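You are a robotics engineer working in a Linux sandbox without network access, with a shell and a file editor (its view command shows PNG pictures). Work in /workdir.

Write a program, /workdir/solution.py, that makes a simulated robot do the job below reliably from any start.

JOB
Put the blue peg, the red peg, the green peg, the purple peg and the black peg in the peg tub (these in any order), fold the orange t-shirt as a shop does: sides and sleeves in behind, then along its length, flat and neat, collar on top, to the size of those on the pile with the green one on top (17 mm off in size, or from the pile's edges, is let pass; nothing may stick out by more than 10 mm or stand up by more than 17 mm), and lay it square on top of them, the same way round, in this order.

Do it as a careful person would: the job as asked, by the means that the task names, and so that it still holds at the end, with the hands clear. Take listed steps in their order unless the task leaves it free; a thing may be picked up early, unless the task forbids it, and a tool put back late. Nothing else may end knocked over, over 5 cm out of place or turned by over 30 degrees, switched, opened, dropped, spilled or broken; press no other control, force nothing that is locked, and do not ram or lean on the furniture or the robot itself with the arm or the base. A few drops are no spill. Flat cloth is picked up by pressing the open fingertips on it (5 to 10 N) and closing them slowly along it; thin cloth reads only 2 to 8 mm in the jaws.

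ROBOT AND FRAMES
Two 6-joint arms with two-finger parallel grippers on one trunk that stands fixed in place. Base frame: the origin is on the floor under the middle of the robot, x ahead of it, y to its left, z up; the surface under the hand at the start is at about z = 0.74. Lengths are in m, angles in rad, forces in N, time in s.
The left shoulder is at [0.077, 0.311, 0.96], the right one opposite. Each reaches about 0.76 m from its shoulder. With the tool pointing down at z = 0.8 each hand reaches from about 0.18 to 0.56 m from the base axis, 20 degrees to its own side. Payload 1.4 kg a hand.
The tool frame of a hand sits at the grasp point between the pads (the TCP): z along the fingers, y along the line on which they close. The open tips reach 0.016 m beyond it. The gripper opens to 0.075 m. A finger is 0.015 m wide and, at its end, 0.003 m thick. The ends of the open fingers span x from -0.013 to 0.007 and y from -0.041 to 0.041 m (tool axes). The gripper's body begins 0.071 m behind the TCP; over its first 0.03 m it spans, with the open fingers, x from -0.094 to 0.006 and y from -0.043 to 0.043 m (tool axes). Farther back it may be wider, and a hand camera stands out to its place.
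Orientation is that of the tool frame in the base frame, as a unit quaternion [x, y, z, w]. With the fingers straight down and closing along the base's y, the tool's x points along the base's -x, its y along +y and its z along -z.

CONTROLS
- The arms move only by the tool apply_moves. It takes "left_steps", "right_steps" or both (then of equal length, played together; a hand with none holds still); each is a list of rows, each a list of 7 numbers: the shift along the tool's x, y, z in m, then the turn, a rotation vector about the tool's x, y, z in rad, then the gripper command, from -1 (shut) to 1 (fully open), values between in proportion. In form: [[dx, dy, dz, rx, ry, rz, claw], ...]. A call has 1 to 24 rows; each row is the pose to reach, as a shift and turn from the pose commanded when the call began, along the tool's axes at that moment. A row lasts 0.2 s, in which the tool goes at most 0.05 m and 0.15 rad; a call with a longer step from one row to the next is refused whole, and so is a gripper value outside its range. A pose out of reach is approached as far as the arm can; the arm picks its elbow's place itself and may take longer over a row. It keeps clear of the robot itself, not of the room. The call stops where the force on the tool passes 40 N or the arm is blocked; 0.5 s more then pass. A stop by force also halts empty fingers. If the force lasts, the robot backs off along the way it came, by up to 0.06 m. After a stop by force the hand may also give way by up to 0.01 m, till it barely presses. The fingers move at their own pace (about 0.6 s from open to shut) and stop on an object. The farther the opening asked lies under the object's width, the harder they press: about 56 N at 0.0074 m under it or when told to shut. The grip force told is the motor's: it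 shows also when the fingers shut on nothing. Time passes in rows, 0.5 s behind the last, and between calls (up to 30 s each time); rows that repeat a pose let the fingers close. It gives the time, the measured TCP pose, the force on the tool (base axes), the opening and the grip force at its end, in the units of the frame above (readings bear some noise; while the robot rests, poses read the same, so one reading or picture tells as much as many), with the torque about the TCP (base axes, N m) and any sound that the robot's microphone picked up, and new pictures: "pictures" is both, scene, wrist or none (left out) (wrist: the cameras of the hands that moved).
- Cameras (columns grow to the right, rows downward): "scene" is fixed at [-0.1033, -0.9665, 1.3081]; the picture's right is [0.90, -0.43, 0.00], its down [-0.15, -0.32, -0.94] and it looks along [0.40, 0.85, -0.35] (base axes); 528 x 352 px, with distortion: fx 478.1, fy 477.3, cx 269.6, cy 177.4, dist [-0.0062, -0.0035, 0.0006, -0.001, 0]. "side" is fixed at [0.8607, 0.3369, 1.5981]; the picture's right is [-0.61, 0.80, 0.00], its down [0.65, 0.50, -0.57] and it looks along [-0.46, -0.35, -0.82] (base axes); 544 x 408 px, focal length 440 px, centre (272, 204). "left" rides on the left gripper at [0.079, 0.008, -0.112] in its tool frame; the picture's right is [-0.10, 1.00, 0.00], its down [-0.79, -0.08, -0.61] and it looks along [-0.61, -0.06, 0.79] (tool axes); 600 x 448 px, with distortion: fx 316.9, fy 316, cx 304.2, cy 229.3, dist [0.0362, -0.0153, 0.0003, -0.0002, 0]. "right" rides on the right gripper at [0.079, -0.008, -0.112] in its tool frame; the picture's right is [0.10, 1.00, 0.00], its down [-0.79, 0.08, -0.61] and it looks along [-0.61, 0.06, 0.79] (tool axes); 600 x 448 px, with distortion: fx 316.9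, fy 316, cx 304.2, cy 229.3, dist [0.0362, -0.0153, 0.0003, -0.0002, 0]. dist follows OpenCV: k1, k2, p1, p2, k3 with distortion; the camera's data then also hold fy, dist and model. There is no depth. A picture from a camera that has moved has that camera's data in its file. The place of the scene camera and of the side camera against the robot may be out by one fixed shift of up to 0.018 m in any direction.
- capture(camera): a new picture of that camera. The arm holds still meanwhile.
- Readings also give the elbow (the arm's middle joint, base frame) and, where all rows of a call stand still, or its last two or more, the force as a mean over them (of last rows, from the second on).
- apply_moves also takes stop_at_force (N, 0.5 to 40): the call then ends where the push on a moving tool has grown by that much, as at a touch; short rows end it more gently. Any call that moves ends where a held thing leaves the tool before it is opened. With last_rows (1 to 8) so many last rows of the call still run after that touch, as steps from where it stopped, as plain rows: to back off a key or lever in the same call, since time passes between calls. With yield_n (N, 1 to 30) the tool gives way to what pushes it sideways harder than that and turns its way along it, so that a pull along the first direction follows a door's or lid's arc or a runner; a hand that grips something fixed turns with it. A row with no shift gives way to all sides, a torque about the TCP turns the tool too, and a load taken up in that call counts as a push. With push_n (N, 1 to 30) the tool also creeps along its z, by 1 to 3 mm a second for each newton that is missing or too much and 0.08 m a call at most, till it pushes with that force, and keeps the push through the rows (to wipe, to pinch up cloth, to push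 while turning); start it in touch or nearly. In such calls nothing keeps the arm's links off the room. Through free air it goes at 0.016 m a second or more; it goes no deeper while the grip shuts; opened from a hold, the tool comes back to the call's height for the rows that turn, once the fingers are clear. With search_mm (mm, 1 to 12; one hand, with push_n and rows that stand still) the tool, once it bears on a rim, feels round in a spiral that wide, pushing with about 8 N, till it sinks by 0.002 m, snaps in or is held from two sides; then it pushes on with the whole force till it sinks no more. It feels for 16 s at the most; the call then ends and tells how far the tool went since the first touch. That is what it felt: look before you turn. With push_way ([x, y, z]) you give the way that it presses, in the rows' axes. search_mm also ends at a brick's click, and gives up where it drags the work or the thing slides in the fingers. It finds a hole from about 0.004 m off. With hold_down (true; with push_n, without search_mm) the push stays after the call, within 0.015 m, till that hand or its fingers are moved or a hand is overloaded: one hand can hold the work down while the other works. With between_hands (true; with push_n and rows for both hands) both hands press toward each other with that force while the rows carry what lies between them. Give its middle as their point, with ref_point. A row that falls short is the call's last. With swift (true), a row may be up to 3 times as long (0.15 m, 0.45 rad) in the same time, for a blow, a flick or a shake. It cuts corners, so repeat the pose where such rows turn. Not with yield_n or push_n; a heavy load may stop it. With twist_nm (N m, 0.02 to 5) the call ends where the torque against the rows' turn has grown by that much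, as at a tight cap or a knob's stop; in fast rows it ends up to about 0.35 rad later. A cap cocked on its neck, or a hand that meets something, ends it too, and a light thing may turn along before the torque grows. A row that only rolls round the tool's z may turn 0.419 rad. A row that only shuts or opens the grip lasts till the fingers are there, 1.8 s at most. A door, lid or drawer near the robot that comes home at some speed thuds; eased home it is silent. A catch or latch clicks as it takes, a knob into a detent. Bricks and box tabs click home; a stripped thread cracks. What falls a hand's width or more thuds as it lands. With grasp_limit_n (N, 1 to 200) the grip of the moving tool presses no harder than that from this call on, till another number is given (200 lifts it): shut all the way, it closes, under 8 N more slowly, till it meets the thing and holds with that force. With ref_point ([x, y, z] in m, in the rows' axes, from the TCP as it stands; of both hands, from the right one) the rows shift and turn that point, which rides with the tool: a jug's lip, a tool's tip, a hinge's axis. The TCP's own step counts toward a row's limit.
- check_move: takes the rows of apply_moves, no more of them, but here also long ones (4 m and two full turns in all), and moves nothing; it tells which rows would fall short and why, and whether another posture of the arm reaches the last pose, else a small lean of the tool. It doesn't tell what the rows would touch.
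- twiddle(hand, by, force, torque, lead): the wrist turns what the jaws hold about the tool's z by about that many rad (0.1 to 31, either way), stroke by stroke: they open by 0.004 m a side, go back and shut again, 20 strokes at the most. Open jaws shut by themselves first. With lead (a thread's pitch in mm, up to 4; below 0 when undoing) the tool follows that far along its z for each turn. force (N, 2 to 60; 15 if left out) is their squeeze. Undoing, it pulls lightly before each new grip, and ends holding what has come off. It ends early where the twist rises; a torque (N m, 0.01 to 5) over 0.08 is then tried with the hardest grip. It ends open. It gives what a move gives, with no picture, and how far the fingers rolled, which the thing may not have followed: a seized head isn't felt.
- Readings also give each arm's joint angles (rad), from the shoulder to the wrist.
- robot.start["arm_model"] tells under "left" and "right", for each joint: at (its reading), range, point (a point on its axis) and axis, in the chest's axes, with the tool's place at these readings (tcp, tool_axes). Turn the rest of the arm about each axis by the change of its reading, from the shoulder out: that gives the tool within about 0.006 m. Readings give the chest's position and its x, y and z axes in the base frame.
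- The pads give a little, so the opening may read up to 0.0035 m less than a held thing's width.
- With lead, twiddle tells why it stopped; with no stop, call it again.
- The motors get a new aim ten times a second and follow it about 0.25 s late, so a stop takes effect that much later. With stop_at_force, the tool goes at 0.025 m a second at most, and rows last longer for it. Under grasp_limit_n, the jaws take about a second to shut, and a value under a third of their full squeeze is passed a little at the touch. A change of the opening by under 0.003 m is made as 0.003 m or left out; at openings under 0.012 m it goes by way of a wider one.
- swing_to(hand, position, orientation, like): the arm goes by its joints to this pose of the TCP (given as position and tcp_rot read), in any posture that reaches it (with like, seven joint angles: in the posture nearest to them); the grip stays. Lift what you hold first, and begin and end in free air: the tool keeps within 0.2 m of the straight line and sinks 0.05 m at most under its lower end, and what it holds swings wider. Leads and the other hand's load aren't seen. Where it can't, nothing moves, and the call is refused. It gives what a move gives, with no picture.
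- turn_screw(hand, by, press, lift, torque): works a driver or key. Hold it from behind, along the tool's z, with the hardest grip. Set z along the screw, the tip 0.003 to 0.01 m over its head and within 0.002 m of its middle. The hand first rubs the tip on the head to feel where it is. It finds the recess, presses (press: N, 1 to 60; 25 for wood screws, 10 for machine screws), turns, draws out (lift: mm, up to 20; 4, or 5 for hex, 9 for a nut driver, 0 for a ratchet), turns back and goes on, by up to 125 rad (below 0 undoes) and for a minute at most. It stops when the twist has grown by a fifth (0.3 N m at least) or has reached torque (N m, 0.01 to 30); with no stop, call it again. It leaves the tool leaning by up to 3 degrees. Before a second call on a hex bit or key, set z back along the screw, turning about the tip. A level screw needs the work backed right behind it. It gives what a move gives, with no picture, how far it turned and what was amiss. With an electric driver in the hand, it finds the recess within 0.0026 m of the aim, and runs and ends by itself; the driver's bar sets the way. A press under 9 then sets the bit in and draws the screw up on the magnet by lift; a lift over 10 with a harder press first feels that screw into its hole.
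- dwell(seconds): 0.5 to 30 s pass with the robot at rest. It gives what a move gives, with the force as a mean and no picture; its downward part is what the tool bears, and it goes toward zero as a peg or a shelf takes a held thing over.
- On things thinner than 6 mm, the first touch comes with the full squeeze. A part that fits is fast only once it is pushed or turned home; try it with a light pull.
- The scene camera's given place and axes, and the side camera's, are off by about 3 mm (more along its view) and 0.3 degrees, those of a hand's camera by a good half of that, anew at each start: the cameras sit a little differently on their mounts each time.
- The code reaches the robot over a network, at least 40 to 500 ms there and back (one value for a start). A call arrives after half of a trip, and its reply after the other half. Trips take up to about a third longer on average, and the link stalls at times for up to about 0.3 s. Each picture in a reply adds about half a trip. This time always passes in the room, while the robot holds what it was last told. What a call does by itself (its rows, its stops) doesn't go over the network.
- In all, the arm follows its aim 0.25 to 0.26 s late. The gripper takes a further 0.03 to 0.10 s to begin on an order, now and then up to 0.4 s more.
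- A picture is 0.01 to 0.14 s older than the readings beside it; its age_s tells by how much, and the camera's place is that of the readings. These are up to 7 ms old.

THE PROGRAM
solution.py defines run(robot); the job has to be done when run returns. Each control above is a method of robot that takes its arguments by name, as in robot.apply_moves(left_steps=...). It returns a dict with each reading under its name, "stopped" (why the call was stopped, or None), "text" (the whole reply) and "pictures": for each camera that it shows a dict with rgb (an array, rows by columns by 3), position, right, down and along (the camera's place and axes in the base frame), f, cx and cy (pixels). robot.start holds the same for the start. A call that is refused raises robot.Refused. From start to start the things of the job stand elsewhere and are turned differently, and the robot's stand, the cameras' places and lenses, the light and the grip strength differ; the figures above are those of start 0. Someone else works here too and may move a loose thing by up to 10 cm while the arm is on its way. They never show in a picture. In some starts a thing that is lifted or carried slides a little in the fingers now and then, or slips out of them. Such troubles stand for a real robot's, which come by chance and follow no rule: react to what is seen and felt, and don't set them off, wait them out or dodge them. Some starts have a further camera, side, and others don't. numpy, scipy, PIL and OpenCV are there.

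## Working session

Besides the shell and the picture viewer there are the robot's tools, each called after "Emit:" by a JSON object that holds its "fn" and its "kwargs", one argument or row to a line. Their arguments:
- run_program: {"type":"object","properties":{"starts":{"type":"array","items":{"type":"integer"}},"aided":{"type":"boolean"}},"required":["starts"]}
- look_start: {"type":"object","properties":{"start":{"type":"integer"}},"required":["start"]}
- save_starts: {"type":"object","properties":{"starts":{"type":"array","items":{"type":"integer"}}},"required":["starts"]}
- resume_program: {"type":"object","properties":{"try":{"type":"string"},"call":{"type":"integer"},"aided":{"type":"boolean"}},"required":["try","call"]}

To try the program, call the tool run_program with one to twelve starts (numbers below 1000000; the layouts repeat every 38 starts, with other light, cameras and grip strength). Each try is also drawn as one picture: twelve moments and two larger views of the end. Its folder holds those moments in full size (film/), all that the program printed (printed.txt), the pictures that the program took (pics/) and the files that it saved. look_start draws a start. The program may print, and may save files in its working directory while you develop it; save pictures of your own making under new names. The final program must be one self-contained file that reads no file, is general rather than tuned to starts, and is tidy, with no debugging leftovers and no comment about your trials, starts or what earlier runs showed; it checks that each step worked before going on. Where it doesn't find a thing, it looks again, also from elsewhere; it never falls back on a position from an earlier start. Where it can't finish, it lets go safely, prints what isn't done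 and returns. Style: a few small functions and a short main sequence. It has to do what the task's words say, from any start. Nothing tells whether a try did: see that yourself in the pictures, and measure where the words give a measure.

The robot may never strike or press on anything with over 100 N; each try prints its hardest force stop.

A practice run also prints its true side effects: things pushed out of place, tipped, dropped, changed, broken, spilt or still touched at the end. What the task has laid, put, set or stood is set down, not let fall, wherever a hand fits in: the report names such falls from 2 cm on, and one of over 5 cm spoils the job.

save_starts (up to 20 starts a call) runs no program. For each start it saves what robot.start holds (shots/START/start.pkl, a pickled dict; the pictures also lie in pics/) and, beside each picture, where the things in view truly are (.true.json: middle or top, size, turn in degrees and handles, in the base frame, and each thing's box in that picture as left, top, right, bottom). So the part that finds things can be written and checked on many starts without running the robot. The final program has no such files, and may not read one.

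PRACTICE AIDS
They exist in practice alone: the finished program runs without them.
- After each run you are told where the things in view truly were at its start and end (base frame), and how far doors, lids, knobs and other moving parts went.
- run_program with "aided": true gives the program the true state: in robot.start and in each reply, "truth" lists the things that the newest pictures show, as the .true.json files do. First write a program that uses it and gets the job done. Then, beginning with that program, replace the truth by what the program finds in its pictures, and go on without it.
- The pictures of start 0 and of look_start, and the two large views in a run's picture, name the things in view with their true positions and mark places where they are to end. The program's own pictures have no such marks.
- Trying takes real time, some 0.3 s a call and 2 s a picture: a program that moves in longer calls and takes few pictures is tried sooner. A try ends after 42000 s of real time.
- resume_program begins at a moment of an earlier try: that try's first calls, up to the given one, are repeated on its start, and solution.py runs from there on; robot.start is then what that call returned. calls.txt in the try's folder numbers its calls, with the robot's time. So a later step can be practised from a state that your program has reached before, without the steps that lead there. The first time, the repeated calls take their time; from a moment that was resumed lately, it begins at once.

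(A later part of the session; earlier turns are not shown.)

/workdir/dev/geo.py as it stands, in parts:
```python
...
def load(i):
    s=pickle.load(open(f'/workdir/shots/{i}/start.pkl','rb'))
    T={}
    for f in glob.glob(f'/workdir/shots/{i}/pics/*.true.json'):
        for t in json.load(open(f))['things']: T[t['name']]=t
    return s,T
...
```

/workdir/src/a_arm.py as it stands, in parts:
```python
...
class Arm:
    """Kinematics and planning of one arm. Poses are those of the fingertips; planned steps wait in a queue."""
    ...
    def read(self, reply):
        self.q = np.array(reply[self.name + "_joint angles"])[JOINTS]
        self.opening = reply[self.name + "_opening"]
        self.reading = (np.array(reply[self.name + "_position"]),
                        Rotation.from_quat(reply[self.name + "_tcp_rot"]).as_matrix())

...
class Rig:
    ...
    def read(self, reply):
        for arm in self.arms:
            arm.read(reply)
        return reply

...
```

```bash
cd /workdir; cat dev/v.py dev/v1.py dev/v2.py dev/v3.py dev/v4.py dev/m.py dev/fake.py dev/fk.sh; ls runs | tr '\n' ' '; ls runs/016_start73
```

```text
"""Helpers: load a run with its calibration; ortho views."""
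import re
exec(open('/workdir/src/a_arm.py').read()+open('/workdir/src/b_see.py').read())
exec(open('/workdir/dev/ld.py').read())
class Run:
    def __init__(s,name):
        s.d=glob.glob('/workdir/runs/'+name)[-1]; s.name=s.d.split('/')[-1].replace('start','')
        s.st,s.arms,s.pics,s.log=load_run(s.d); s.txt=open(s.d+'/dev.txt').read()
        f=glob.glob(s.d+'/strip.pkl')+glob.glob(s.d+'/found.pkl')
        if f:
            A=pickle.load(open(f[0],'rb'))[1]
            for h,a in s.arms.items(): a.errors,a.shift=A[h]['errors'],A[h]['shift']
    def lines(s,tag):
        out=[]
        for l in s.txt.split('\n'):
            m=re.match(r'\[.*?\] #(\d+) '+tag+r'\b(.*)',l)
            if m: out.append((int(m.group(1)),[float(x) for x in re.findall(r'-?\d+\.\d*(?:e-?\d+)?',m.group(2))]))
        return out
    def pic(s,call,hand='right'):
        return [p for p in s.pics if p.call<=call and p.arm.name==hand][-1]
    def truth(s,call,name):
        for _,_,r in s.log[:call][::-1]:
            for t in r.get('truth') or []:
                if name in t['name']: return t
def view(pic,pose,z,half=(0.16,0.14),res=0.001,box=None):
    U,V=np.meshgrid(np.arange(half[0],-half[0],-res),np.arange(half[1],-half[1],-res),indexing='ij')
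    Gd=placed(pose,np.stack([U,V],-1),z); hid=pic.hidden; pic.__dict__['hidden']=np.zeros_like(hid)
    im=np.nan_to_num(np.dstack([pic.sample(pic.colour[...,k],Gd) for k in (2,1,0)])*215).clip(0,255).astype(np.uint8); pic.__dict__['hidden']=hid
    if box is not None:
        for g,col in ((0,(255,0,0)),(0.01,(0,0,255))):
            cv2.rectangle(im,(int((half[1]-box[1]/2-g)/res),int((half[0]-box[0]/2-g)/res)),(int((half[1]+box[1]/2+g)/res),int((half[0]+box[0]/2+g)/res)),col,1)
    return im
exec(open('/workdir/dev/v.py').read())
F=[];L=[]
for d in sys.argv[1:]:
    r=Run(d); P=r.lines('packet'); laid=r.lines('LAID')
    if not laid: continue
    pile=[v for c,v in r.lines('pile') if c<laid[0][0]][-1][:3]; before=[x for x in P if x[0]<laid[0][0]][-1]
    F+=[view(r.pic(P[0][0]),P[0][1][:3],0.752,box=(0.229,0.189)),view(r.pic(before[0]),before[1][:3],0.752,box=(0.229,0.189)),view(r.pic(laid[0][0]),pile,0.792,box=(0.229,0.189))]
    L+=[r.name+' folded',r.name+' turned',r.name+' laid']
mont(F,6,'/workdir/dev/a.png',1,L)
exec(open('/workdir/dev/v.py').read())
F=[];L=[]
for d in sys.argv[2:]:
    d=glob.glob('/workdir/runs/'+d)[-1]; f=sorted(glob.glob(d+'/s*.jpg'))
    idx=[i for i,x in enumerate(f) if 'touch' in x]
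    k=idx[0] if sys.argv[1]=='hem' else [i for i in idx if i>[j for j,x in enumerate(f) if 'packet' in x][0]][0]
    sel=[f[k+j] for j in ((1,0,3,2,5,4,7,6,10,9) if sys.argv[1]=='hem' else (1,0,3,2,5,4,7,6,9,8))]
    F+=sel; L+=[d[-2:]+' '+x.split('/')[-1][:-4]+(' L','  R')[j%2] for j,x in enumerate(sel)]
mont(F,4,'/workdir/dev/a.png',0.72,L)
exec(open('/workdir/dev/v.py').read())
F=[];L=[]
for d in sys.argv[1:]:
    d=glob.glob('/workdir/runs/'+d)[-1]; f=sorted(glob.glob(d+'/s*.jpg'))
    k=[i for i,x in enumerate(f) if 'base' in x][0]
    sel=[f[k+j] for j in (-3,-4,-1,-2,2,1)]
    F+=[cv2.imread(x)[:300] for x in sel]; L+=[d[-2:]+' '+x.split('/')[-1][:-4]+(' L','  R')[j%2] for j,x in enumerate(sel)]
mont(F,6,'/workdir/dev/a.png',0.52,L)
exec(open('/workdir/dev/v.py').read())
F=[];L=[]
ST=np.array([-0.06,-0.03,0,0.03,0.06])
def edges(pts,side):
    out=[]
    for u in ST:
        v=side*pts[np.abs(pts[:,0]-u)<0.012,1]; v=v[(v>0.05)&(v<0.14)]
        out.append(v.max() if len(v) else np.nan)
    return np.array(out)
for d in sys.argv[1:]:
    r=Run(d); laid=r.lines('LAID')[0]; pile=np.array([v for c,v in r.lines('pile') if c<laid[0]][-1][:3]); down=[c for c,v in r.lines('down') if c>r.lines('probe')[0][0]][0]
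    o=r.pic(laid[0]); O=local(pile,o.ground(o.cloth,0.794)); R0,L0=edges(O,-1),edges(O,1)
    E=[];Gs=[]
    for h,s in (('right',-1),('left',1)):
        p=r.pic(down,h); E.append(edges(local(pile,p.ground(p.cloth,0.788)),s))
        g=np.vstack(p.blobs('green',300) or [np.zeros((0,2))]); Gs.append(edges(local(pile,p.ground(g,0.765)),s))
        F.append(view(p,pile,0.785,box=(0.229,0.189))); L.append(r.name+h)
    F.append(view(o,pile,0.794,box=(0.229,0.189))); L.append(r.name)
    f=lambda m:np.polyfit(ST[np.isfinite(m)],m[np.isfinite(m)],1)*[57.3,1e3] if np.isfinite(m).sum()>1 else np.array([np.nan]*2)
    print(r.name,'over',f((L0-R0)/2).round(1),'held',f((E[1]-E[0])/2).round(1),'green',f((Gs[1]-Gs[0])/2).round(1),'| w',(np.nanmean(L0+R0)*1e3).round(),(np.nanmean(E[0]+E[1])*1e3).round(),(np.nanmean(Gs[0]+Gs[1])*1e3).round(), (E[0]*1e3).round(),(E[1]*1e3).round())
mont(F[:18],6,'/workdir/dev/a.png',1,L)
"""m.py run-glob tag-glob cols scale [index...] : montage of saved snaps"""
import sys,glob; sys.path.insert(0,'/workdir/dev'); from mont import mont
F=[];L=[]
for d in sorted(glob.glob('/workdir/runs/'+sys.argv[1])):
    f=sorted(sum([glob.glob(d+'/s*_'+t+'.jpg') for t in sys.argv[2].split(',')],[]))
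    if len(sys.argv)>5: f=[f[int(i)] for i in sys.argv[5:] if -len(f)<=int(i)<len(f)]
    F+=f; L+=[d.split('/')[-1].replace('start','')+' '+x.split('/')[-1][:-4] for x in f]
mont(F,int(sys.argv[3]),'/workdir/dev/a.png',float(sys.argv[4]),L)
"""Kinematic stand-in for the robot, to catch slips in the code before a real try."""
import sys, pickle, json, glob, os, numpy as np
from scipy.spatial.transform import Rotation
src=open('/workdir/solution.py').read(); G={}; exec(compile(src,'solution.py','exec'),G); cv2=G['cv2']
class Fake:
    class Refused(Exception): pass
    def __init__(s,n):
        s.start=pickle.load(open(f'/workdir/shots/{n%38}/start.pkl','rb')); T={}
        for f in glob.glob(f'/workdir/shots/{n%38}/pics/*.true.json'):
            for t in json.load(open(f))['things']: T[t['name']]=t
        s.T=T; c=np.array(T['orange t-shirt']['own_corners'])[:,:2]; v=(c[1]-c[0])+(c[2]-c[3]); s.sh=np.r_[(c[0]+c[1])/2,G['angle'](v)-np.pi/2]
        s.edge=min(s.sh[0]-0.03,0.29); s.pile=np.r_[s.sh[:2]+[0.18,-0.43],0.1] if 'folded green t-shirt' not in T else np.r_[T['folded green t-shirt']['centre'][:2],np.radians(T['folded green t-shirt']['yaw']+90)]; s.shape=G['RIM_POINTS'][::3].copy(); s.holds=0; s.shut=False; s.peg=None
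        s.arms={h:G['Arm'](s.start,h,{}) for h in('left','right')}; s.r={k:v for k,v in s.start.items() if k!='pictures'}; s.r['text']=''; s.r['stopped']=None
        s.loc={h:G['Picture'](s.start['pictures'][h],s.arms[h]).mount for h in s.arms}; s.hand={h:np.load(f'/workdir/dev/hand_{h}.npy') for h in s.arms}
    def apply_moves(s,**kw):
        for h,a in s.arms.items():
            rows=kw.get(h+'_steps')
            if rows is None: continue
            assert 1<=len(rows)<=24; p0,R0=a.command; last=np.zeros(3),np.eye(3)
            for r in rows:
                d,R=np.array(r[:3]),G['rot'](r[3:6]); assert np.linalg.norm(d-last[0])<=0.05 and np.linalg.norm(G['rotvec'](last[1].T@R))<=0.15 and -1<=r[6]<=1; last=d,R
                p,R=p0+R0@d,R0@R; old=a.goal()[0]; q=a.solve(p+R@G['TIP'],R,-0.05); a.aim=a.aim if q is None else q; tip=a.goal()[0]
                if q is None: print('miss',h,p)
                if h=='right':
                    if r[6]==1 and s.old is not None: s.pressed(old,tip,s.old,R)
                    s.old=R
                    if s.shut and r[6]>-1: s.released(tip)
                    s.shut=r[6]==-1
                    if s.holds==4 and s.shut and tip[2]>0.97 and not hasattr(s,'slid'): s.slid=1; s.sh[0]=tip[0]-0.027-0.18; s.shape[:,0]=np.maximum(s.shape[:,0],0.22)
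                else:
                    if r[6]==-1 and not s.peg and tip[2]<0.77 and s.holds<4: s.peg=min([n for n in s.T if 'tub' not in n and 'peg' in n],key=lambda n:np.linalg.norm(np.array(s.T[n]['centre'])-tip)); s.T.pop(s.peg)
                    if r[6]>-1: s.peg=None
            a.command=p,R; q=np.zeros(7); a.q=a.aim; q[G['JOINTS']]=a.aim-(G['RIG'].__dict__[h].trail*G['DEAD_BAND']+G['RIG'].__dict__[h].bias)
            s.r.update({h+'_joint angles':list(q),h+'_position':list(p),h+'_tcp_rot':list(Rotation.from_matrix(R).as_quat()),h+'_opening':max(0.021 if h=='left' and s.holds<4 else 0.004,(r[6]+1)*0.0375)}); n=len(rows)
            a.q=q[G['JOINTS']]
        s.r['t']+=0.2*n+0.8
        return dict(s.r)
    def check_move(s,**kw): return dict(text='')
    old=None
    def pressed(s,a,b,Ra,Rb):
        da=G['wrap'](G['angle'](Rb[:,1])-G['angle'](Ra[:,1])) if s.holds>=5 else 0
        def move(p): p[:2]=b[:2]+(G['rot']([0,0,da])@np.r_[p[:2]-a[:2],0])[:2]; p[2]+=da
        z=max(a[2],b[2])
        if (np.abs(G['local'](s.pile,a))<[0.11,0.09]).all():
            if z<(0.808 if s.holds>5 else 0.79):
                move(s.pile)
                if s.holds>5: move(s.sh)
        elif z<(0.762 if s.holds==5 else 0.748): move(s.sh)
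    def released(s,tip):
        s.holds+=1
        if s.holds==2: s.shape[:,1]=np.maximum(s.shape[:,1],-0.093)
        if s.holds==4: s.shape[:,1]=np.minimum(s.shape[:,1],0.093)
        if s.holds==5: s.shape[:,0]=np.maximum(s.shape[:,0],0.225)
        if s.holds>=6: s.sh=np.r_[G['placed'](s.pile,(-0.339+(0.015 if s.holds==6 else 0),0))[:2],s.pile[2]]
    def capture(s,camera):
        d=dict(s.start['pictures'][camera]); a=s.arms[camera]; tip,R=a.chain(a.q)[:2]; c,C=tip+R@s.loc[camera][0],R@s.loc[camera][1]
        d.update(position=c,right=C[:,0],down=C[:,1],along=C[:,2]); pic=G['Picture'](d,a)
        im=np.zeros((448,600,3),np.uint8); im[:]=(110,100,90)
        def poly(pts,col):
            L=(pts-c)@C
            if L[:,2].max()<0.03: return
            pts=np.vstack([np.linspace(p,q,30 if len(pts)<9 else 2) for p,q in zip(pts,np.roll(pts,-1,0))]); L=(pts-c)@C; L=L[L[:,2]>0.02]; f=L[:,:2]/L[:,2:]; r2=np.minimum((f**2).sum(1,keepdims=True),2)
            uv=f*(1+pic.dist[0]*r2+pic.dist[1]*r2**2)*pic.K.diagonal()[:2]+pic.K[:2,2]
            cv2.fillPoly(im,[np.int32(np.clip(uv,-9000,9000)*8)],col,cv2.LINE_AA,3)
        B=np.array([[-.5,-.5],[.5,-.5],[.5,.5],[-.5,.5]]); pl=G['placed']
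        poly(pl((s.edge+0.4,-0.2,0),B*[0.8,1.6]),(210,205,195)); poly(pl(s.pile,B*[0.22,0.18],0.772),(80,150,90)); poly(pl(s.pile,B*[0.04,0.05]-[0.04,0],0.78),(220,190,80))
        poly(pl(s.sh,s.shape,0.742 if s.holds<6 else 0.79),(200,100,40))
        for n,t in s.T.items():
            if 'tub' in n:
                for z in np.linspace(0.74,0.8,12): poly(pl((*t.get('top',t.get('centre'))[:2],np.radians(t['yaw'])),B*0.122,z),(190,165,20))
            elif 'peg' in n:
                for z in (0.741,0.748,0.755): poly(pl((*t['centre'][:2],np.radians(t['yaw'])),B*[0.076,0.024],z),dict(blue=(30,70,170),red=(170,30,35),green=(20,120,60),purple=(110,50,150),black=(30,30,30))[n.split()[0]])
        if s.r[camera+'_opening']<0.03: cv2.fillPoly(im,[np.int32([[270,205],[330,205],[440,380],[460,447],[140,447],[160,380]])],(20,20,20))
        else: im[s.hand[camera]&(np.arange(448)>170)[:,None]&(np.abs(np.arange(600)-300)<270)]=20
        d['rgb']=im
        return {'pictures':{camera:d},'stopped':None}
init=G['Rig'].__init__
def hook(self,robot): init(self,robot); G['RIG']=self
G['Rig'].__init__=hook
P0=dict(G.get('P',{}))
for n in map(int,sys.argv[1:]):
    G.get('P',{}).update(P0)
    d=f'/tmp/fake_start{n}'; os.system(f'rm -rf {d}; mkdir -p {d}'); os.chdir(d); f=Fake(n); G['run'](f); print(n,'t',round(f.r['t']))
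python3 dev/fake.py "$@" >/dev/null; for n in "$@"; do echo $n $(tail -n 2 /tmp/fake_start$n/dev.txt | cut -c1-130 | tr '\n' ' '); done
003_start2 004_start2 005_start12 005_start16 005_start2 005_start24 005_start28 005_start9 006_start112 006_start150 006_start188 006_start226 006_start264 006_start302 006_start340 006_start36 006_start74 007_start10 007_start12 007_start13 007_start16 007_start17 007_start22 007_start24 007_start26 007_start27 007_start34 007_start6 007_start9 008_start0 008_start1 008_start11 008_start15 008_start17 008_start21 008_start23 008_start27 008_start28 008_start30 008_start33 008_start35 009_start1 010_start1 011_start1 012_start17 013_start0 013_start1 013_start10 013_start11 013_start17 013_start21 013_start24 013_start25 013_start27 013_start33 013_start34 013_start35 014_start35 015_start340 016_start38 016_start39 016_start48 016_start49 016_start55 016_start59 016_start62 016_start63 016_start65 016_start71 016_start72 016_start73 calls.txt
dev.txt
film
film.png
log.pkl
near.pkl
packet.pkl
pics
printed.txt
s01_shirt.jpg
s02_shirt.jpg
s03_shirt.jpg
s04_shirt.jpg
s05_shirt.jpg
s06_shirt.jpg
s07_shirt.jpg
s08_shirt.jpg
s09_shirt.jpg
s10_shirt.jpg
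s11_touch.jpg
s12_touch.jpg
s13_shut.jpg
s14_shut.jpg
s15_carried.jpg
s16_carried.jpg
s17_carried.jpg
s18_carried.jpg
s19_base.jpg
s20_carried.jpg
s21_carried.jpg
s22_packet.jpg
s23_packet.jpg
s24_packet.jpg
s25_packet.jpg
s26_touch.jpg
s27_touch.jpg
s28_shut.jpg
s29_shut.jpg
s30_carried.jpg
s31_carried.jpg
s32_carried.jpg
s33_carried.jpg
s34_carried.jpg
s35_carried.jpg
s36_packet.jpg
s37_packet.jpg
s38_packet.jpg
solution.py
strip.pkl
```

View /workdir/start0/pics/000_side.png

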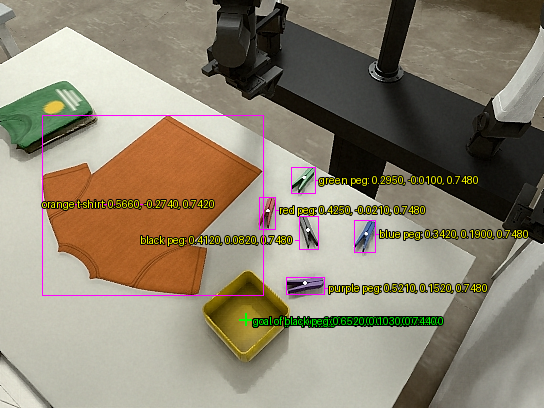

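View /workdir/runs/016_start73/film.png

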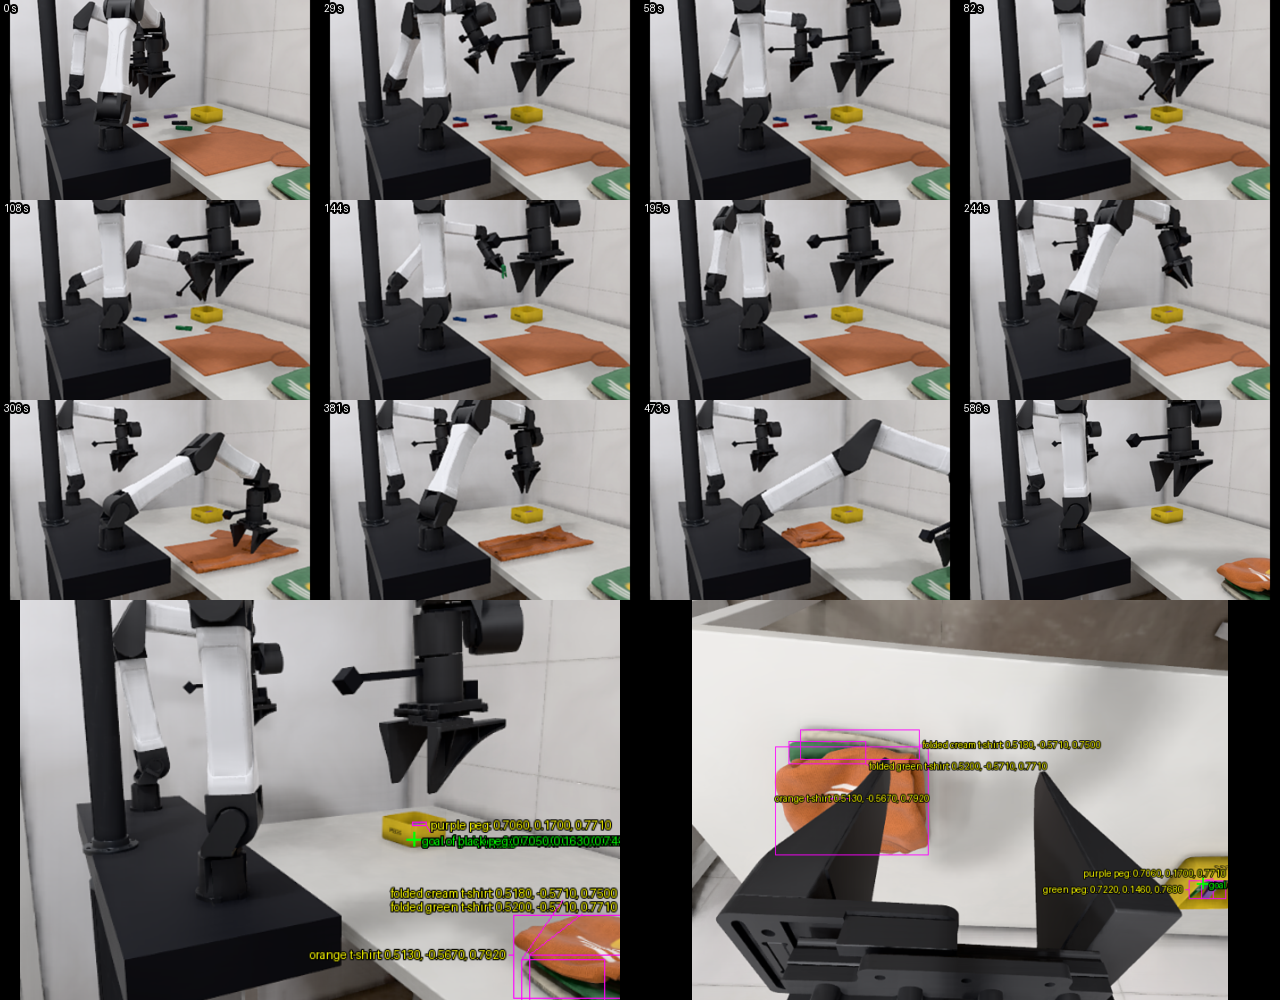

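```bash
cd /workdir; cut -c1-200 runs/016_start73/dev.txt | sed -n '30,200p'; python3 dev/v1.py 016_start73 016_start72 016_start71 016_start65 016_start63 016_start62 016_start55 016_start49
```

```text
[259.1| 817] #136 touch err [-2.2  0.5  0.6] tilt 4 Fz 7.5 open 0.034 grip 0.1
[261.1| 909] #137 shut err [-0.7 -6.4  1.3] tilt 3 Fz 6.4 open 0.0032 grip 11.3
[263.1|1009] #138 laid err [-1.8  1.7 -1.5] tilt 14 Fz 1.6 open 0.0028 grip 9.4
[268.1|1106] #141 corner -1 [0.3444 0.2615] line 0.097 off [-0.0192  0.0052]
[271.8|1138] #144 touch err [-2.9 -1.1  1.5] tilt 20 Fz 8.4 open 0.0342 grip 0.1
[273.8|1235] #145 shut err [-0.  -9.7  2.9] tilt 20 Fz 5.0 open 0.0032 grip 11.5
[277.8|1428] #146 laid err [-3.4  0.1  0.4] tilt 41 Fz 1.6 open 0.0032 grip 11.0
[292.9|1527] #152 shirt [ 0.3127 -0.1975 -0.015 ] [-0.0102 -0.0053 -0.0016] top 0.767
[292.9|1527] #152 slide [-0.01 -0.07  0.  ] edge 0.2939 room 0.034 0.1029 far 0.0431 0.0008
[302.1|1657] #158 touch err [ 0.8 -0.1 -0.4] tilt 0 Fz 5.8 open 0.0748 grip 0.3
[304.1|1769] #159 lag err [1.1 3.1 1.1] tilt 0 Fz 2.4 open 0.0748 grip 0.1
[305.1|1820] #160 dragged [-0.0006 -0.0018 -0.0007] err [1.7 4.9 0.8] tilt 1 Fz 2.8 open 0.0748 grip 0.0
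[318.1|1922] #166 shirt [ 0.3045 -0.2578 -0.0244] [ 0.0018  0.0098 -0.0094] top 0.761
[318.1|1922] #166 right edge off [-0.0009 -0.0043]
[322.1|1933] #168 corner 1 [0.    0.166] line 0.0896 off [0.0102 0.0019]
[326.1|1966] #172 touch err [2.4 0.2 1.1] tilt 4 Fz 9.1 open 0.0344 grip 0.1
[328.1|2049] #173 shut err [5.2 8.8 1.7] tilt 2 Fz 3.9 open 0.0032 grip 7.0
[330.1|2126] #174 laid err [ 1.5 -2.  -0.8] tilt 14 Fz 2.6 open 0.0032 grip 5.9
[335.7|2194] #177 corner 1 [0.3444 0.2615] line 0.0998 off [-0.0263 -0.0167]
[340.7|2226] #182 touch err [-2.1  1.3  3.6] tilt 30 Fz 9.3 open 0.0344 grip 0.0
[342.7|2300] #183 shut err [1.9 9.7 5. ] tilt 31 Fz 5.3 open 0.0018 grip 21.7
[346.5|2420] #184 laid err [-4.3 -3.9 -2.7] tilt 28 Fz 0.8 open 0.0016 grip 21.4
[359.9|2491] #190 shirt [ 0.2957 -0.251  -0.0525] [-0.0089  0.0068 -0.0281] top 0.775
[359.9|2491] saved strip call 190
[359.9|2491] #190 slide [0.   0.11 0.  ] edge 0.2939 room 0.14 0.1356 far 0.0746 -0.0014
[366.2|2558] #193 touch err [0.2 0.8 1.4] tilt 0 Fz 6.0 open 0.0748 grip 0.0
[368.9|2691] #194 lag err [ 0.7 -2.2  1.4] tilt 5 Fz 3.5 open 0.0748 grip 0.0
[369.9|2731] #195 dragged [-0.0011  0.0018 -0.0015] err [ 1.8 -4.   1.7] tilt 5 Fz 3.3 open 0.0748 grip 0.1
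[383.2|2835] #201 shirt [ 0.3025 -0.1504 -0.0525] [ 0.0069 -0.0094 -0.    ] top 0.774
[383.2|2835] #201 strip [0.0911 0.0926 0.087  0.0883 0.0828] [0.1002 0.1085 0.1097 0.1091 0.1081] length [-0.0005  0.4428]
[386.2|2844] #203 grip right [ 0.0102 -0.0754] offset [ 0.0008 -0.0006  0.    ]
[391.3|2859] #205 grip left [0.001  0.0741] offset [-0.0007 -0.013   0.    ]
[396.6|2917] #210 touch err [-4.9 -2.   4.8] tilt 25 Fz 18.8 open 0.034 grip 0.0
[396.6|2921] #211 touch err [ 1.1 -3.9  5.6] tilt 26 Fz 8.6 open 0.0346 grip 0.1
[398.8|3011] #213 shut err [0.1 1.7 5.5] tilt 25 Fz 13.9 open 0.004 grip 18.6
[398.8|3015] #214 shut err [-1.  -6.9  6.4] tilt 26 Fz 6.6 open 0.0042 grip 50.8
[403.4|3178] #216 carried True err [-1.4  0.4  0.1] tilt 30 Fz -2.7 open 0.0038 grip 17.7
[403.4|3184] #217 carried True err [ 3.8 -4.5  4.1] tilt 27 Fz -4.4 open 0.004 grip 51.0
[407.3|3306] #219 carried True err [-2.2  0.6 -0.9] tilt 26 Fz -0.4 open 0.0038 grip 17.3
[407.3|3309] #220 carried True err [ 3.4 -2.4  0.4] tilt 35 Fz -1.3 open 0.004 grip 51.3
[407.3|3320] #222 base [ 0.0087 -0.0038] -0.0703 top 0.866
[409.7|3399] #223 carried True err [-0.5  2.8  1.3] tilt 28 Fz -0.3 open 0.0038 grip 18.1
[409.7|3403] #224 carried True err [-5.9 -3.7 -3.4] tilt 31 Fz 0.1 open 0.004 grip 51.0
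[413.4|3541] saved packet call 228
[420.0|3557] #231 packet [ 0.4564 -0.146  -0.1059] [0.2344 0.2061] fit [0.2168 0.1988] 0.0014 TRUE [0.443, -0.147]  top 0.784
[432.1|3607] #237 touch err [ 0.3 -1.  -7.3] tilt 0 Fz 5.5 open 0.0748 grip 0.0
[441.7|4007] #239 lag err [-1.2 -5.9 -5.9] tilt 1 Fz 3.6 open 0.075 grip 0.0
[442.6|4048] #240 dragged [0.001  0.0012 0.0059] err [-2.2 -7.1 -5.8] tilt 2 Fz 4.3 open 0.075 grip 0.0
[446.2|4101] #243 packet [ 0.4082 -0.0055  2.86  ] [0.24   0.2148] fit [0.2221 0.2082] 0.002 TRUE [0.419, -0.012]  top 0.783
[453.4|4151] #248 touch err [-2.4 -1.5 -5.9] tilt 1 Fz 7.8 open 0.0748 grip 0.0
[455.0|4219] #249 lag err [ 0.7 -4.3 -5.6] tilt 1 Fz 6.6 open 0.075 grip 0.1
[456.0|4253] #250 dragged [0.0004 0.0022 0.0056] err [ 0.3 -6.5 -5.5] tilt 1 Fz 4.6 open 0.075 grip 0.1
[459.6|4297] #253 packet [ 0.4026 -0.0041  3.1581] [0.2428 0.2103] fit [0.2237 0.204 ] 0.0019 TRUE [0.411, -0.007]  top 0.781
[467.9|4320] #258 pile [ 0.5216 -0.5923  0.0135] TRUE [0.521, -0.592] -92.0
[475.8|4340] #262 touch err [-5.3  2.6 -4.6] tilt 14 Fz 12.5 open 0.0748 grip 0.0
[483.8|4378] #264 lag err [-2.2 -5.3 -3.8] tilt 1 Fz 4.6 open 0.0748 grip 0.1
[484.8|4383] #265 dragged [0.0017 0.0022 0.0046] err [-3.9 -7.6 -4.4] tilt 1 Fz 5.9 open 0.0748 grip 0.0
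[499.4|4427] #271 pile [ 0.4069 -0.2267  0.0022] TRUE [0.409, -0.231] -91.0
[510.3|4456] #276 probe [-0.108  -0.0887 -0.1073  0.0792]
[510.3|4456] saved near call 276
[517.3|4474] #279 packet [ 0.4042 -0.0094  3.1371] [0.2417 0.2105] fit [0.224  0.2042] 0.0019 TRUE [0.411, -0.007]  top 0.781
[519.8|4481] #281 grip right [-0.1076  0.0787] offset [-0.0059  0.0078  0.    ]
[524.6|4493] #283 grip left [-0.1208 -0.0823] offset [-0.0169 -0.0127  0.    ]
[528.3|4578] #286 touch err [1.5 1.  6.3] tilt 25 Fz 9.5 open 0.038 grip 0.4
[528.3|4582] #287 touch err [ 2.3 -1.2  7.4] tilt 26 Fz 8.3 open 0.0376 grip 0.4
[530.5|4677] #289 shut err [14.9  5.   8.2] tilt 27 Fz 5.7 open 0.0036 grip 50.9
[530.5|4682] #290 shut err [12.1 -2.7  9. ] tilt 26 Fz 6.2 open 0.006 grip 29.9
[535.4|4885] #292 carried True err [-0.8  2.4 -3.4] tilt 31 Fz -2.4 open 0.0032 grip 50.7
[535.4|4889] #293 carried True err [-0.9 -2.1 -3.6] tilt 31 Fz -3.0 open 0.0052 grip 51.1
[540.0|5075] #295 carried True err [ 0.8  2.5 -1.2] tilt 31 Fz -2.1 open 0.0032 grip 51.0
[540.0|5079] #296 carried True err [ 0.7  0.  -3. ] tilt 55 Fz -3.6 open 0.005 grip 51.6
[544.6|5277] #298 carried True err [ 0.6  2.3 -0.1] tilt 33 Fz 0.4 open 0.0032 grip 51.1
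[544.6|5283] #299 carried True err [ 6.7 -0.6 -3. ] tilt 34 Fz 2.9 open 0.005 grip 50.7
[547.3|5433] #303 down err [ 0.9  0.5 -1.5] tilt 33 Fz -0.8 open 0.005 grip 51.1
[547.3|5433] #303 down err [0.7 2.4 0.2] tilt 33 Fz -0.8 open 0.0032 grip 51.2
[559.2|5577] #308 packet [ 0.3999 -0.2238  0.0693] [0.2525 0.2239] fit [0.2359 0.217 ] 0.0017 TRUE [0.398, -0.22]  top 0.816
[559.2|5577] #308 LAID [-0.007  -0.0001] 3.8452 [0.2525 0.2239]
[560.2|5582] #310 packet [ 0.4017 -0.2259  0.0701] [0.2524 0.2237] fit [0.2359 0.2168] 0.0017 TRUE [0.398, -0.22]  top 0.816
[567.7|5637] #314 touch err [ -1.3  -0.2 -11.2] tilt 1 Fz 4.2 open 0.075 grip 0.0
[575.6|6103] #316 lag err [ -8.   15.4 -11.6] tilt 12 Fz 3.8 open 0.0748 grip 0.0
[577.0|6179] #317 dragged [-0.0015  0.001   0.0116] err [ -6.5  14.5 -11.5] tilt 12 Fz 4.2 open 0.0748 grip 0.1
[582.0|6249] #320 packet [ 0.5199 -0.5705  0.0274] [0.2368 0.2233] fit [0.2213 0.2177] 0.0019 TRUE [0.513, -0.567]  top 0.822
[586.4|6260] FINISHED
```

View /workdir/dev/a.png

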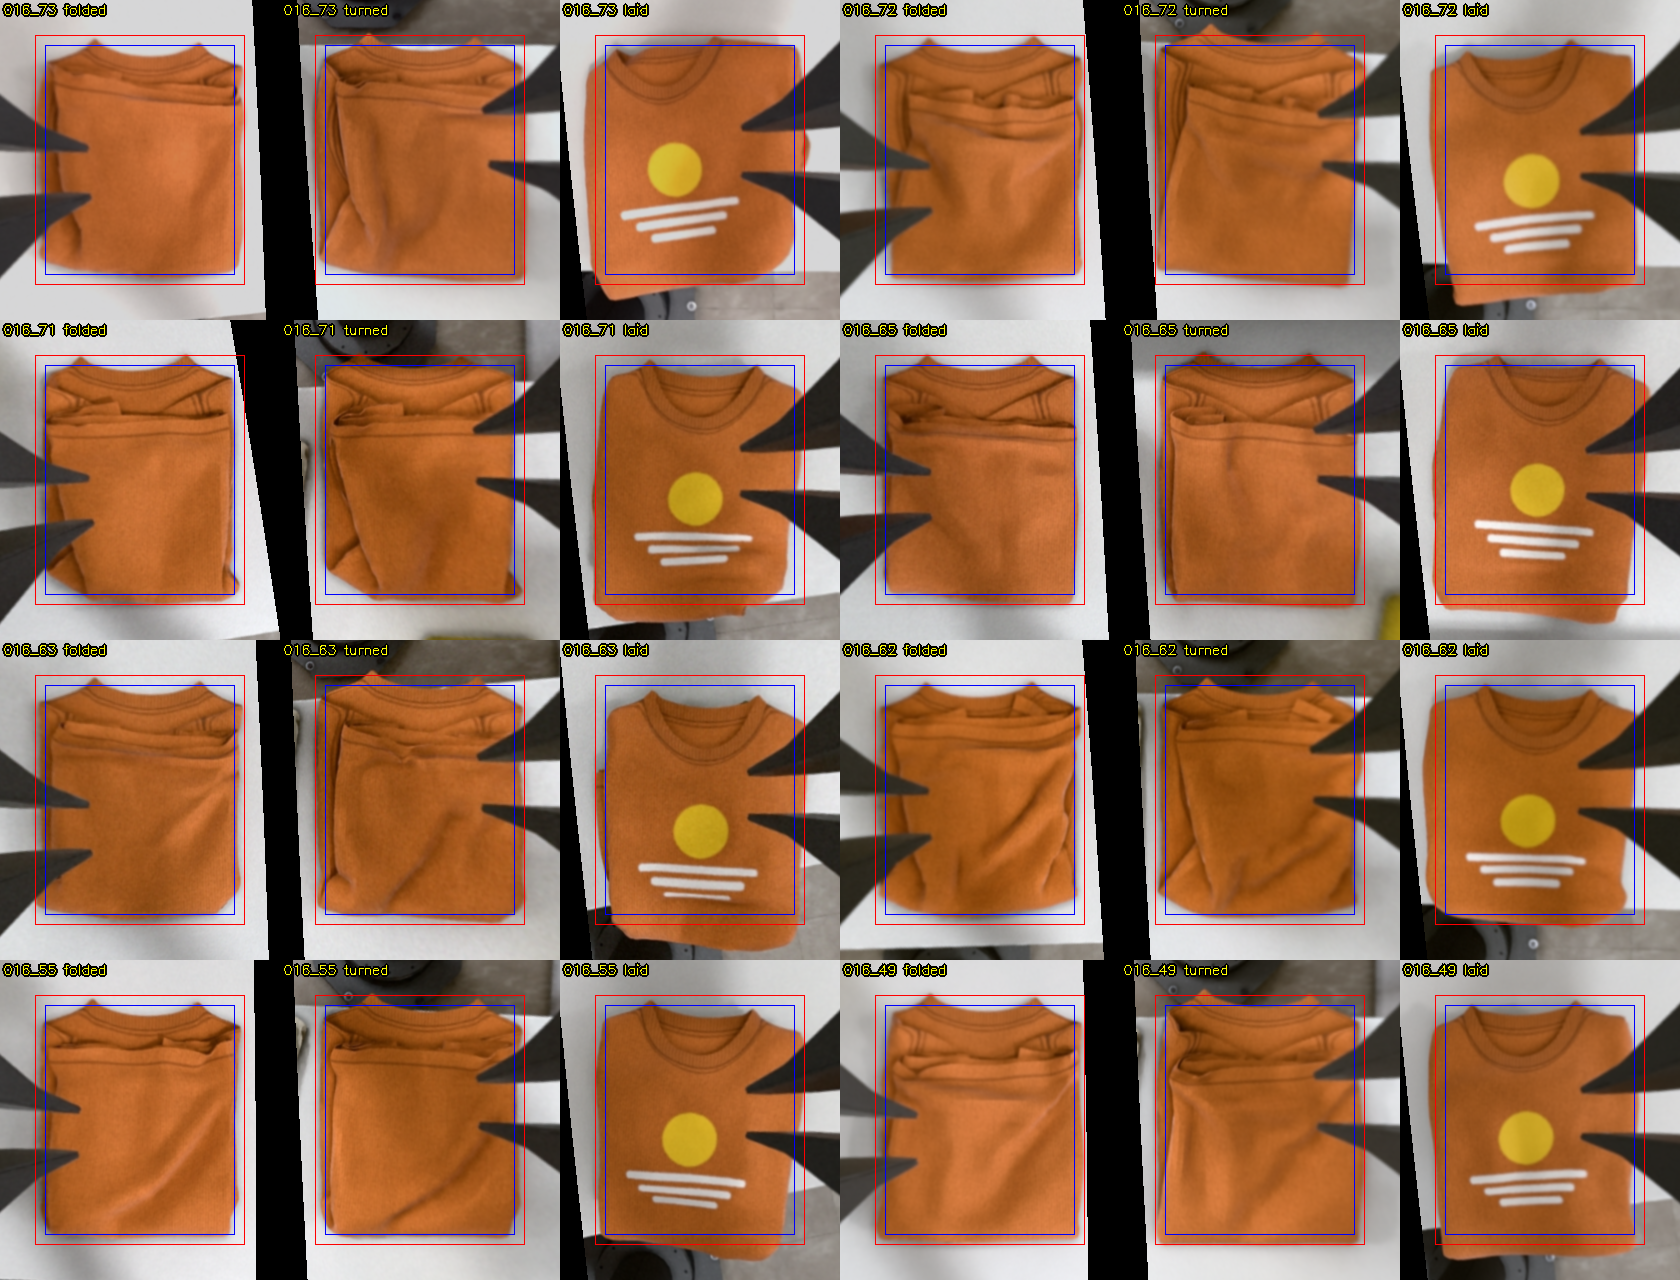

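```bash
cd /workdir; cat > dev/h1.py <<'EOF'
import json,glob,pickle,numpy as np
exec(open('/workdir/src/a_arm.py').read()+open('/workdir/src/b_see.py').read())
for n in range(38):
    T={}
    for f in glob.glob(f'shots/{n}/pics/*.true.json'):
        for t in json.load(open(f))['things']: T[t['name']]=t
    g=T.get('folded green t-shirt')
    if g is None: print(n,'?'); continue
    x,y=g['centre'][:2]; th=g['yaw']+90
    d=np.array([x-0.39,y+0.225]); phi=np.degrees(np.arctan2(d[0],-d[1]))
    print(n,x,y,round(th),'span %.3f'%np.hypot(x-0.06,y+0.30),'L %.2f phi %.0f end slip %.0f'%(np.linalg.norm(d),phi,phi-th))
st=pickle.load(open('shots/0/start.pkl','rb')); print(np.degrees(Arm(st,'right',{}).limits))
print(g)
EOF
python3 dev/h1.py
```

```text
0 ?
1 ?
2 ?
3 ?
4 ?
5 ?
6 ?
7 ?
8 ?
9 ?
10 ?
11 ?
12 ?
13 ?
14 ?
15 ?
16 ?
17 ?
18 ?
19 ?
20 ?
21 ?
22 ?
23 ?
24 ?
25 ?
26 ?
27 ?
28 ?
29 ?
30 ?
31 ?
32 ?
33 ?
34 ?
35 ?
36 ?
37 ?
[[-148.0001551   173.00002258]
 [ -88.0000148   118.00008495]
 [  17.18873385  166.15776059]
 [ -88.0000148    88.0000148 ]
 [   2.00019566  178.00022526]
 [-118.00008495  118.00008495]]
None
```

```bash
cd /workdir; for r in 38 39 48 49 55 59 62 63 65 71 72 73; do echo "== $r"; grep -E "pile|LAID|probe|STOPPED|FAILED" runs/016_start$r/dev.txt | cut -c14-130; done
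```

```text
== 38
#116 pile [ 0.5418 -0.687  -0.1913] TRUE [0.549, -0.685] -103.0
#279 pile [ 0.5395 -0.6899 -0.1969] TRUE [0.549, -0.685] -103.0
#294 pile [ 0.3783 -0.2327 -0.0076] TRUE [0.384, -0.234] -91.0
#299 probe [-0.1021 -0.0918 -0.1003  0.0787]
#333 LAID [-0.0078  0.0181] 7.1419 [0.2414 0.1995]
#367 LAID [0.0088 0.0046] 1.2197 [0.219  0.2201]
ig, see, see(pile), home, top, 0.027)
== 39
#125 pile [ 0.4191 -0.5876 -0.4625] TRUE [0.418, -0.587] -118.0
STOPPED 235 stopped in row 2 (right hand): the force on the tool passed its limit at 40 N (the reading
#292 pile [ 0.4192 -0.5871 -0.4644] TRUE [0.418, -0.587] -118.0
#307 pile [ 0.388  -0.2216  0.006 ] TRUE [0.391, -0.223] -92.0
#312 probe [-0.1073 -0.0831 -0.1021  0.0762]
#345 LAID [-0.0097  0.0032] 5.9185 [0.2382 0.2132]
#376 LAID [0.0099 0.0006] -0.8925 [0.2263 0.2131]
ig, see, see(pile), home, top, 0.027)
== 48
#114 pile [ 0.4539 -0.6152  0.4368] TRUE [0.455, -0.611] -67.0
#229 pile [ 0.4547 -0.617   0.4237] TRUE [0.455, -0.611] -67.0
#244 pile [ 0.3886 -0.2238  0.0246] TRUE [0.39, -0.225] -90.0
#249 probe [-0.1062 -0.0867 -0.107   0.077 ]
#282 LAID [-0.0187  0.0103] 0.7997 [0.2426 0.2015]
ion.py", line 1147, in lay_on_pile
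== 49
#117 pile [ 0.5563 -0.7917 -0.2629] TRUE [0.564, -0.784] -106.0
#253 pile [ 0.5553 -0.7912 -0.2646] TRUE [0.564, -0.784] -106.0
#269 pile [ 0.3878 -0.2292 -0.1958] TRUE [0.389, -0.231] -102.0
#284 pile [ 0.3898 -0.2283 -0.1454] TRUE [0.392, -0.23] -99.0
#290 probe [-0.1093 -0.0871 -0.104   0.079 ]
#325 LAID [-0.0112  0.0024] 3.0394 [0.2529 0.2086]
ion.py", line 1147, in lay_on_pile
== 55
#110 pile [ 0.493  -0.6998 -0.2173] TRUE [0.498, -0.701] -104.0
#227 pile [ 0.491  -0.703  -0.2204] TRUE [0.498, -0.701] -104.0
#242 pile [ 0.3848 -0.2407 -0.2336] TRUE [0.387, -0.243] -104.0
#257 pile [ 0.3864 -0.2369 -0.2381] TRUE [0.388, -0.239] -104.0
#271 pile [ 0.3864 -0.2364 -0.2324] TRUE [0.388, -0.238] -104.0
#277 probe [-0.1049 -0.0866 -0.1038  0.0808]
#310 LAID [-0.0085  0.0047] -8.7116 [0.2452 0.2083]
== 59
#135 pile [ 0.4155 -0.5713 -0.1405] TRUE [0.414, -0.571] -100.0
== 62
STOPPED 88 stopped in row 5 (left hand): the force on the tool passed its limit at 40 N (the readings
#134 pile [ 0.5886 -0.6386 -0.0309] TRUE [0.596, -0.636] -93.0
#282 pile [ 0.5886 -0.6424 -0.0334] TRUE [0.596, -0.636] -93.0
#298 pile [ 0.4004 -0.2229 -0.0054] TRUE [0.404, -0.225] -91.0
#303 probe [-0.1035 -0.0902 -0.0968  0.0811]
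#337 LAID [-0.0066  0.0096] -1.3439 [0.2364 0.2102]
#370 LAID [0.0034 0.0106] -0.2655 [0.2224 0.2166]
#403 LAID [0.0019 0.004 ] -2.0516 [0.2152 0.2124]
== 63
STOPPED 66 stopped in row 4 (left hand): the force on the tool passed its limit at 40 N (the readings
#126 pile [ 0.5354 -0.6131  0.6078] TRUE [0.534, -0.609] -57.0
#258 pile [ 0.5357 -0.6141  0.5954] TRUE [0.534, -0.609] -57.0
#273 pile [ 0.3749 -0.2293 -0.2147] TRUE [0.38, -0.232] -105.0
#288 pile [ 0.3756 -0.2292 -0.2194] TRUE [0.381, -0.232] -105.0
#303 pile [ 0.3774 -0.2289 -0.1938] TRUE [0.383, -0.231] -103.0
#309 probe [-0.1044 -0.084  -0.0974  0.0771]
#342 LAID [-0.0209 -0.0016] -4.0985 [0.2519 0.2112]
== 65
#109 pile [ 0.4042 -0.5773  0.0674] TRUE [0.406, -0.569] -88.0
#243 pile [ 0.4028 -0.5787  0.0691] TRUE [0.406, -0.569] -88.0
#258 pile [ 0.3878 -0.2234  0.0071] TRUE [0.389, -0.222] -90.0
#263 probe [-0.1084 -0.0824 -0.1046  0.0829]
#296 LAID [-0.0084  0.0001] -3.9363 [0.2594 0.2114]
ion.py", line 1147, in lay_on_pile
== 71
PEGS FAILED a peg is out of reach
#114 pile [ 0.4151 -0.758  -0.2241] TRUE [0.422, -0.757] -104.0
#231 pile [ 0.4133 -0.7606 -0.2261] TRUE [0.422, -0.757] -104.0
#246 pile [ 0.3793 -0.2326 -0.1625] TRUE [0.384, -0.234] -100.0
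#252 probe [-0.1072 -0.0885 -0.1061  0.0798]
#284 LAID [-0.0133  0.0015] -1.5027 [0.258  0.2058]
ion.py", line 1147, in lay_on_pile
== 72
#106 pile [ 0.5047 -0.5012 -0.0423] TRUE [0.507, -0.5] -94.0
#231 pile [ 0.5035 -0.5039 -0.046 ] TRUE [0.507, -0.5] -94.0
#247 pile [ 0.3981 -0.2246  0.0041] TRUE [0.401, -0.227] -91.0
#252 probe [-0.1037 -0.0848 -0.1033  0.0793]
#285 LAID [-0.0115 -0.0008] 6.4834 [0.2506 0.2093]
ion.py", line 1147, in lay_on_pile
== 73
STOPPED 50 stopped in row 5 (left hand): the force on the tool passed its limit at 40 N (the readings
#124 pile [ 0.5233 -0.5908  0.0175] TRUE [0.521, -0.592] -92.0
#258 pile [ 0.5216 -0.5923  0.0135] TRUE [0.521, -0.592] -92.0
#271 pile [ 0.4069 -0.2267  0.0022] TRUE [0.409, -0.231] -91.0
#276 probe [-0.108  -0.0887 -0.1073  0.0792]
#308 LAID [-0.007  -0.0001] 3.8452 [0.2525 0.2239]
```

```bash
cd /workdir; ls shots | head -50 | tr '\n' ' '; ls shots/1 shots/1/pics; python3 - <<'EOF'
import json,glob,pickle,re,numpy as np
H={}
for f in glob.glob('shots/*/pics/*.true.json')+glob.glob('pics/**/*.true.json',recursive=True):
    for t in json.load(open(f))['things']:
        if 'green' in t['name'] and 'shirt' in t['name']: H.setdefault(f,t)
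print(len(H)); 
H={}
for d in sorted(glob.glob('runs/*')):
    n=int(d.split('start')[1])%38
    try: st,log=pickle.load(open(d+'/log.pkl','rb'))
    except Exception as e: continue
    if n in H: continue
    for r in [st]+[x[2] for x in log]:
        g=[t for t in r.get('truth') or [] if 'green t-shirt' in t['name']]
        if g: H[n]=g[0]; break
for n,g in sorted(H.items()):
    x,y=g['centre'][:2]; th=g['yaw']+90
    d=np.array([x-0.39,y+0.225]); phi=np.degrees(np.arctan2(d[0],-d[1]))
    print(n,x,y,round(th),'span %.3f'%np.hypot(x-0.06,y+0.30),'L %.2f phi %.0f end slip %.0f'%(np.linalg.norm(d),phi,phi-th))
print(g)
EOF
```

```text
0 1 10 11 12 13 14 15 16 17 18 19 2 20 21 22 23 24 25 26 27 28 29 3 30 31 32 33 34 35 36 37 4 5 6 7 8 9 shots/1:
pics
start.pkl

shots/1/pics:
000_left.json
000_left.png
000_left.true.json
000_right.json
000_right.png
000_right.true.json
000_scene.json
000_scene.png
000_scene.true.json
000_side.json
000_side.png
000_side.true.json
0
0 0.549 -0.685 -13 span 0.622 L 0.49 phi 19 end slip 32
1 0.418 -0.587 -28 span 0.459 L 0.36 phi 4 end slip 32
6 0.497 -0.689 -20 span 0.585 L 0.48 phi 13 end slip 33
9 0.562 -0.777 3 span 0.692 L 0.58 phi 17 end slip 14
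10 0.455 -0.611 23 span 0.503 L 0.39 phi 10 end slip -13
11 0.564 -0.784 -16 span 0.699 L 0.59 phi 17 end slip 33
12 0.305 -0.552 -5 span 0.351 L 0.34 phi -15 end slip -10
13 0.435 -0.696 9 span 0.545 L 0.47 phi 5 end slip -4
15 0.36 -0.58 2 span 0.410 L 0.36 phi -5 end slip -7
16 0.395 -0.669 28 span 0.498 L 0.44 phi 1 end slip -27
17 0.498 -0.701 -14 span 0.594 L 0.49 phi 13 end slip 27
21 0.414 -0.571 -10 span 0.446 L 0.35 phi 4 end slip 14
22 0.388 -0.676 16 span 0.499 L 0.45 phi -0 end slip -16
23 0.493 -0.741 -23 span 0.618 L 0.53 phi 11 end slip 34
24 0.596 -0.636 -3 span 0.633 L 0.46 phi 27 end slip 30
25 0.534 -0.609 33 span 0.566 L 0.41 phi 21 end slip -12
26 0.475 -0.744 -10 span 0.608 L 0.53 phi 9 end slip 19
27 0.406 -0.569 2 span 0.438 L 0.34 phi 3 end slip 1
28 0.378 -0.775 -25 span 0.572 L 0.55 phi -1 end slip 24
30 0.593 -0.703 1 span 0.668 L 0.52 phi 23 end slip 22
33 0.422 -0.757 -14 span 0.583 L 0.53 phi 3 end slip 17
34 0.507 -0.5 -4 span 0.490 L 0.30 phi 23 end slip 27
35 0.521 -0.592 -2 span 0.546 L 0.39 phi 20 end slip 22
36 0.485 -0.619 -4 span 0.531 L 0.41 phi 14 end slip 18
{'name': 'folded green t-shirt', 'centre': [0.485, -0.619, 0.771], 'size': [0.189, 0.229, 0.021], 'yaw': -94.0, 'tilt': 0, 'foot_top_z': [0.761, 0.782]}
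```

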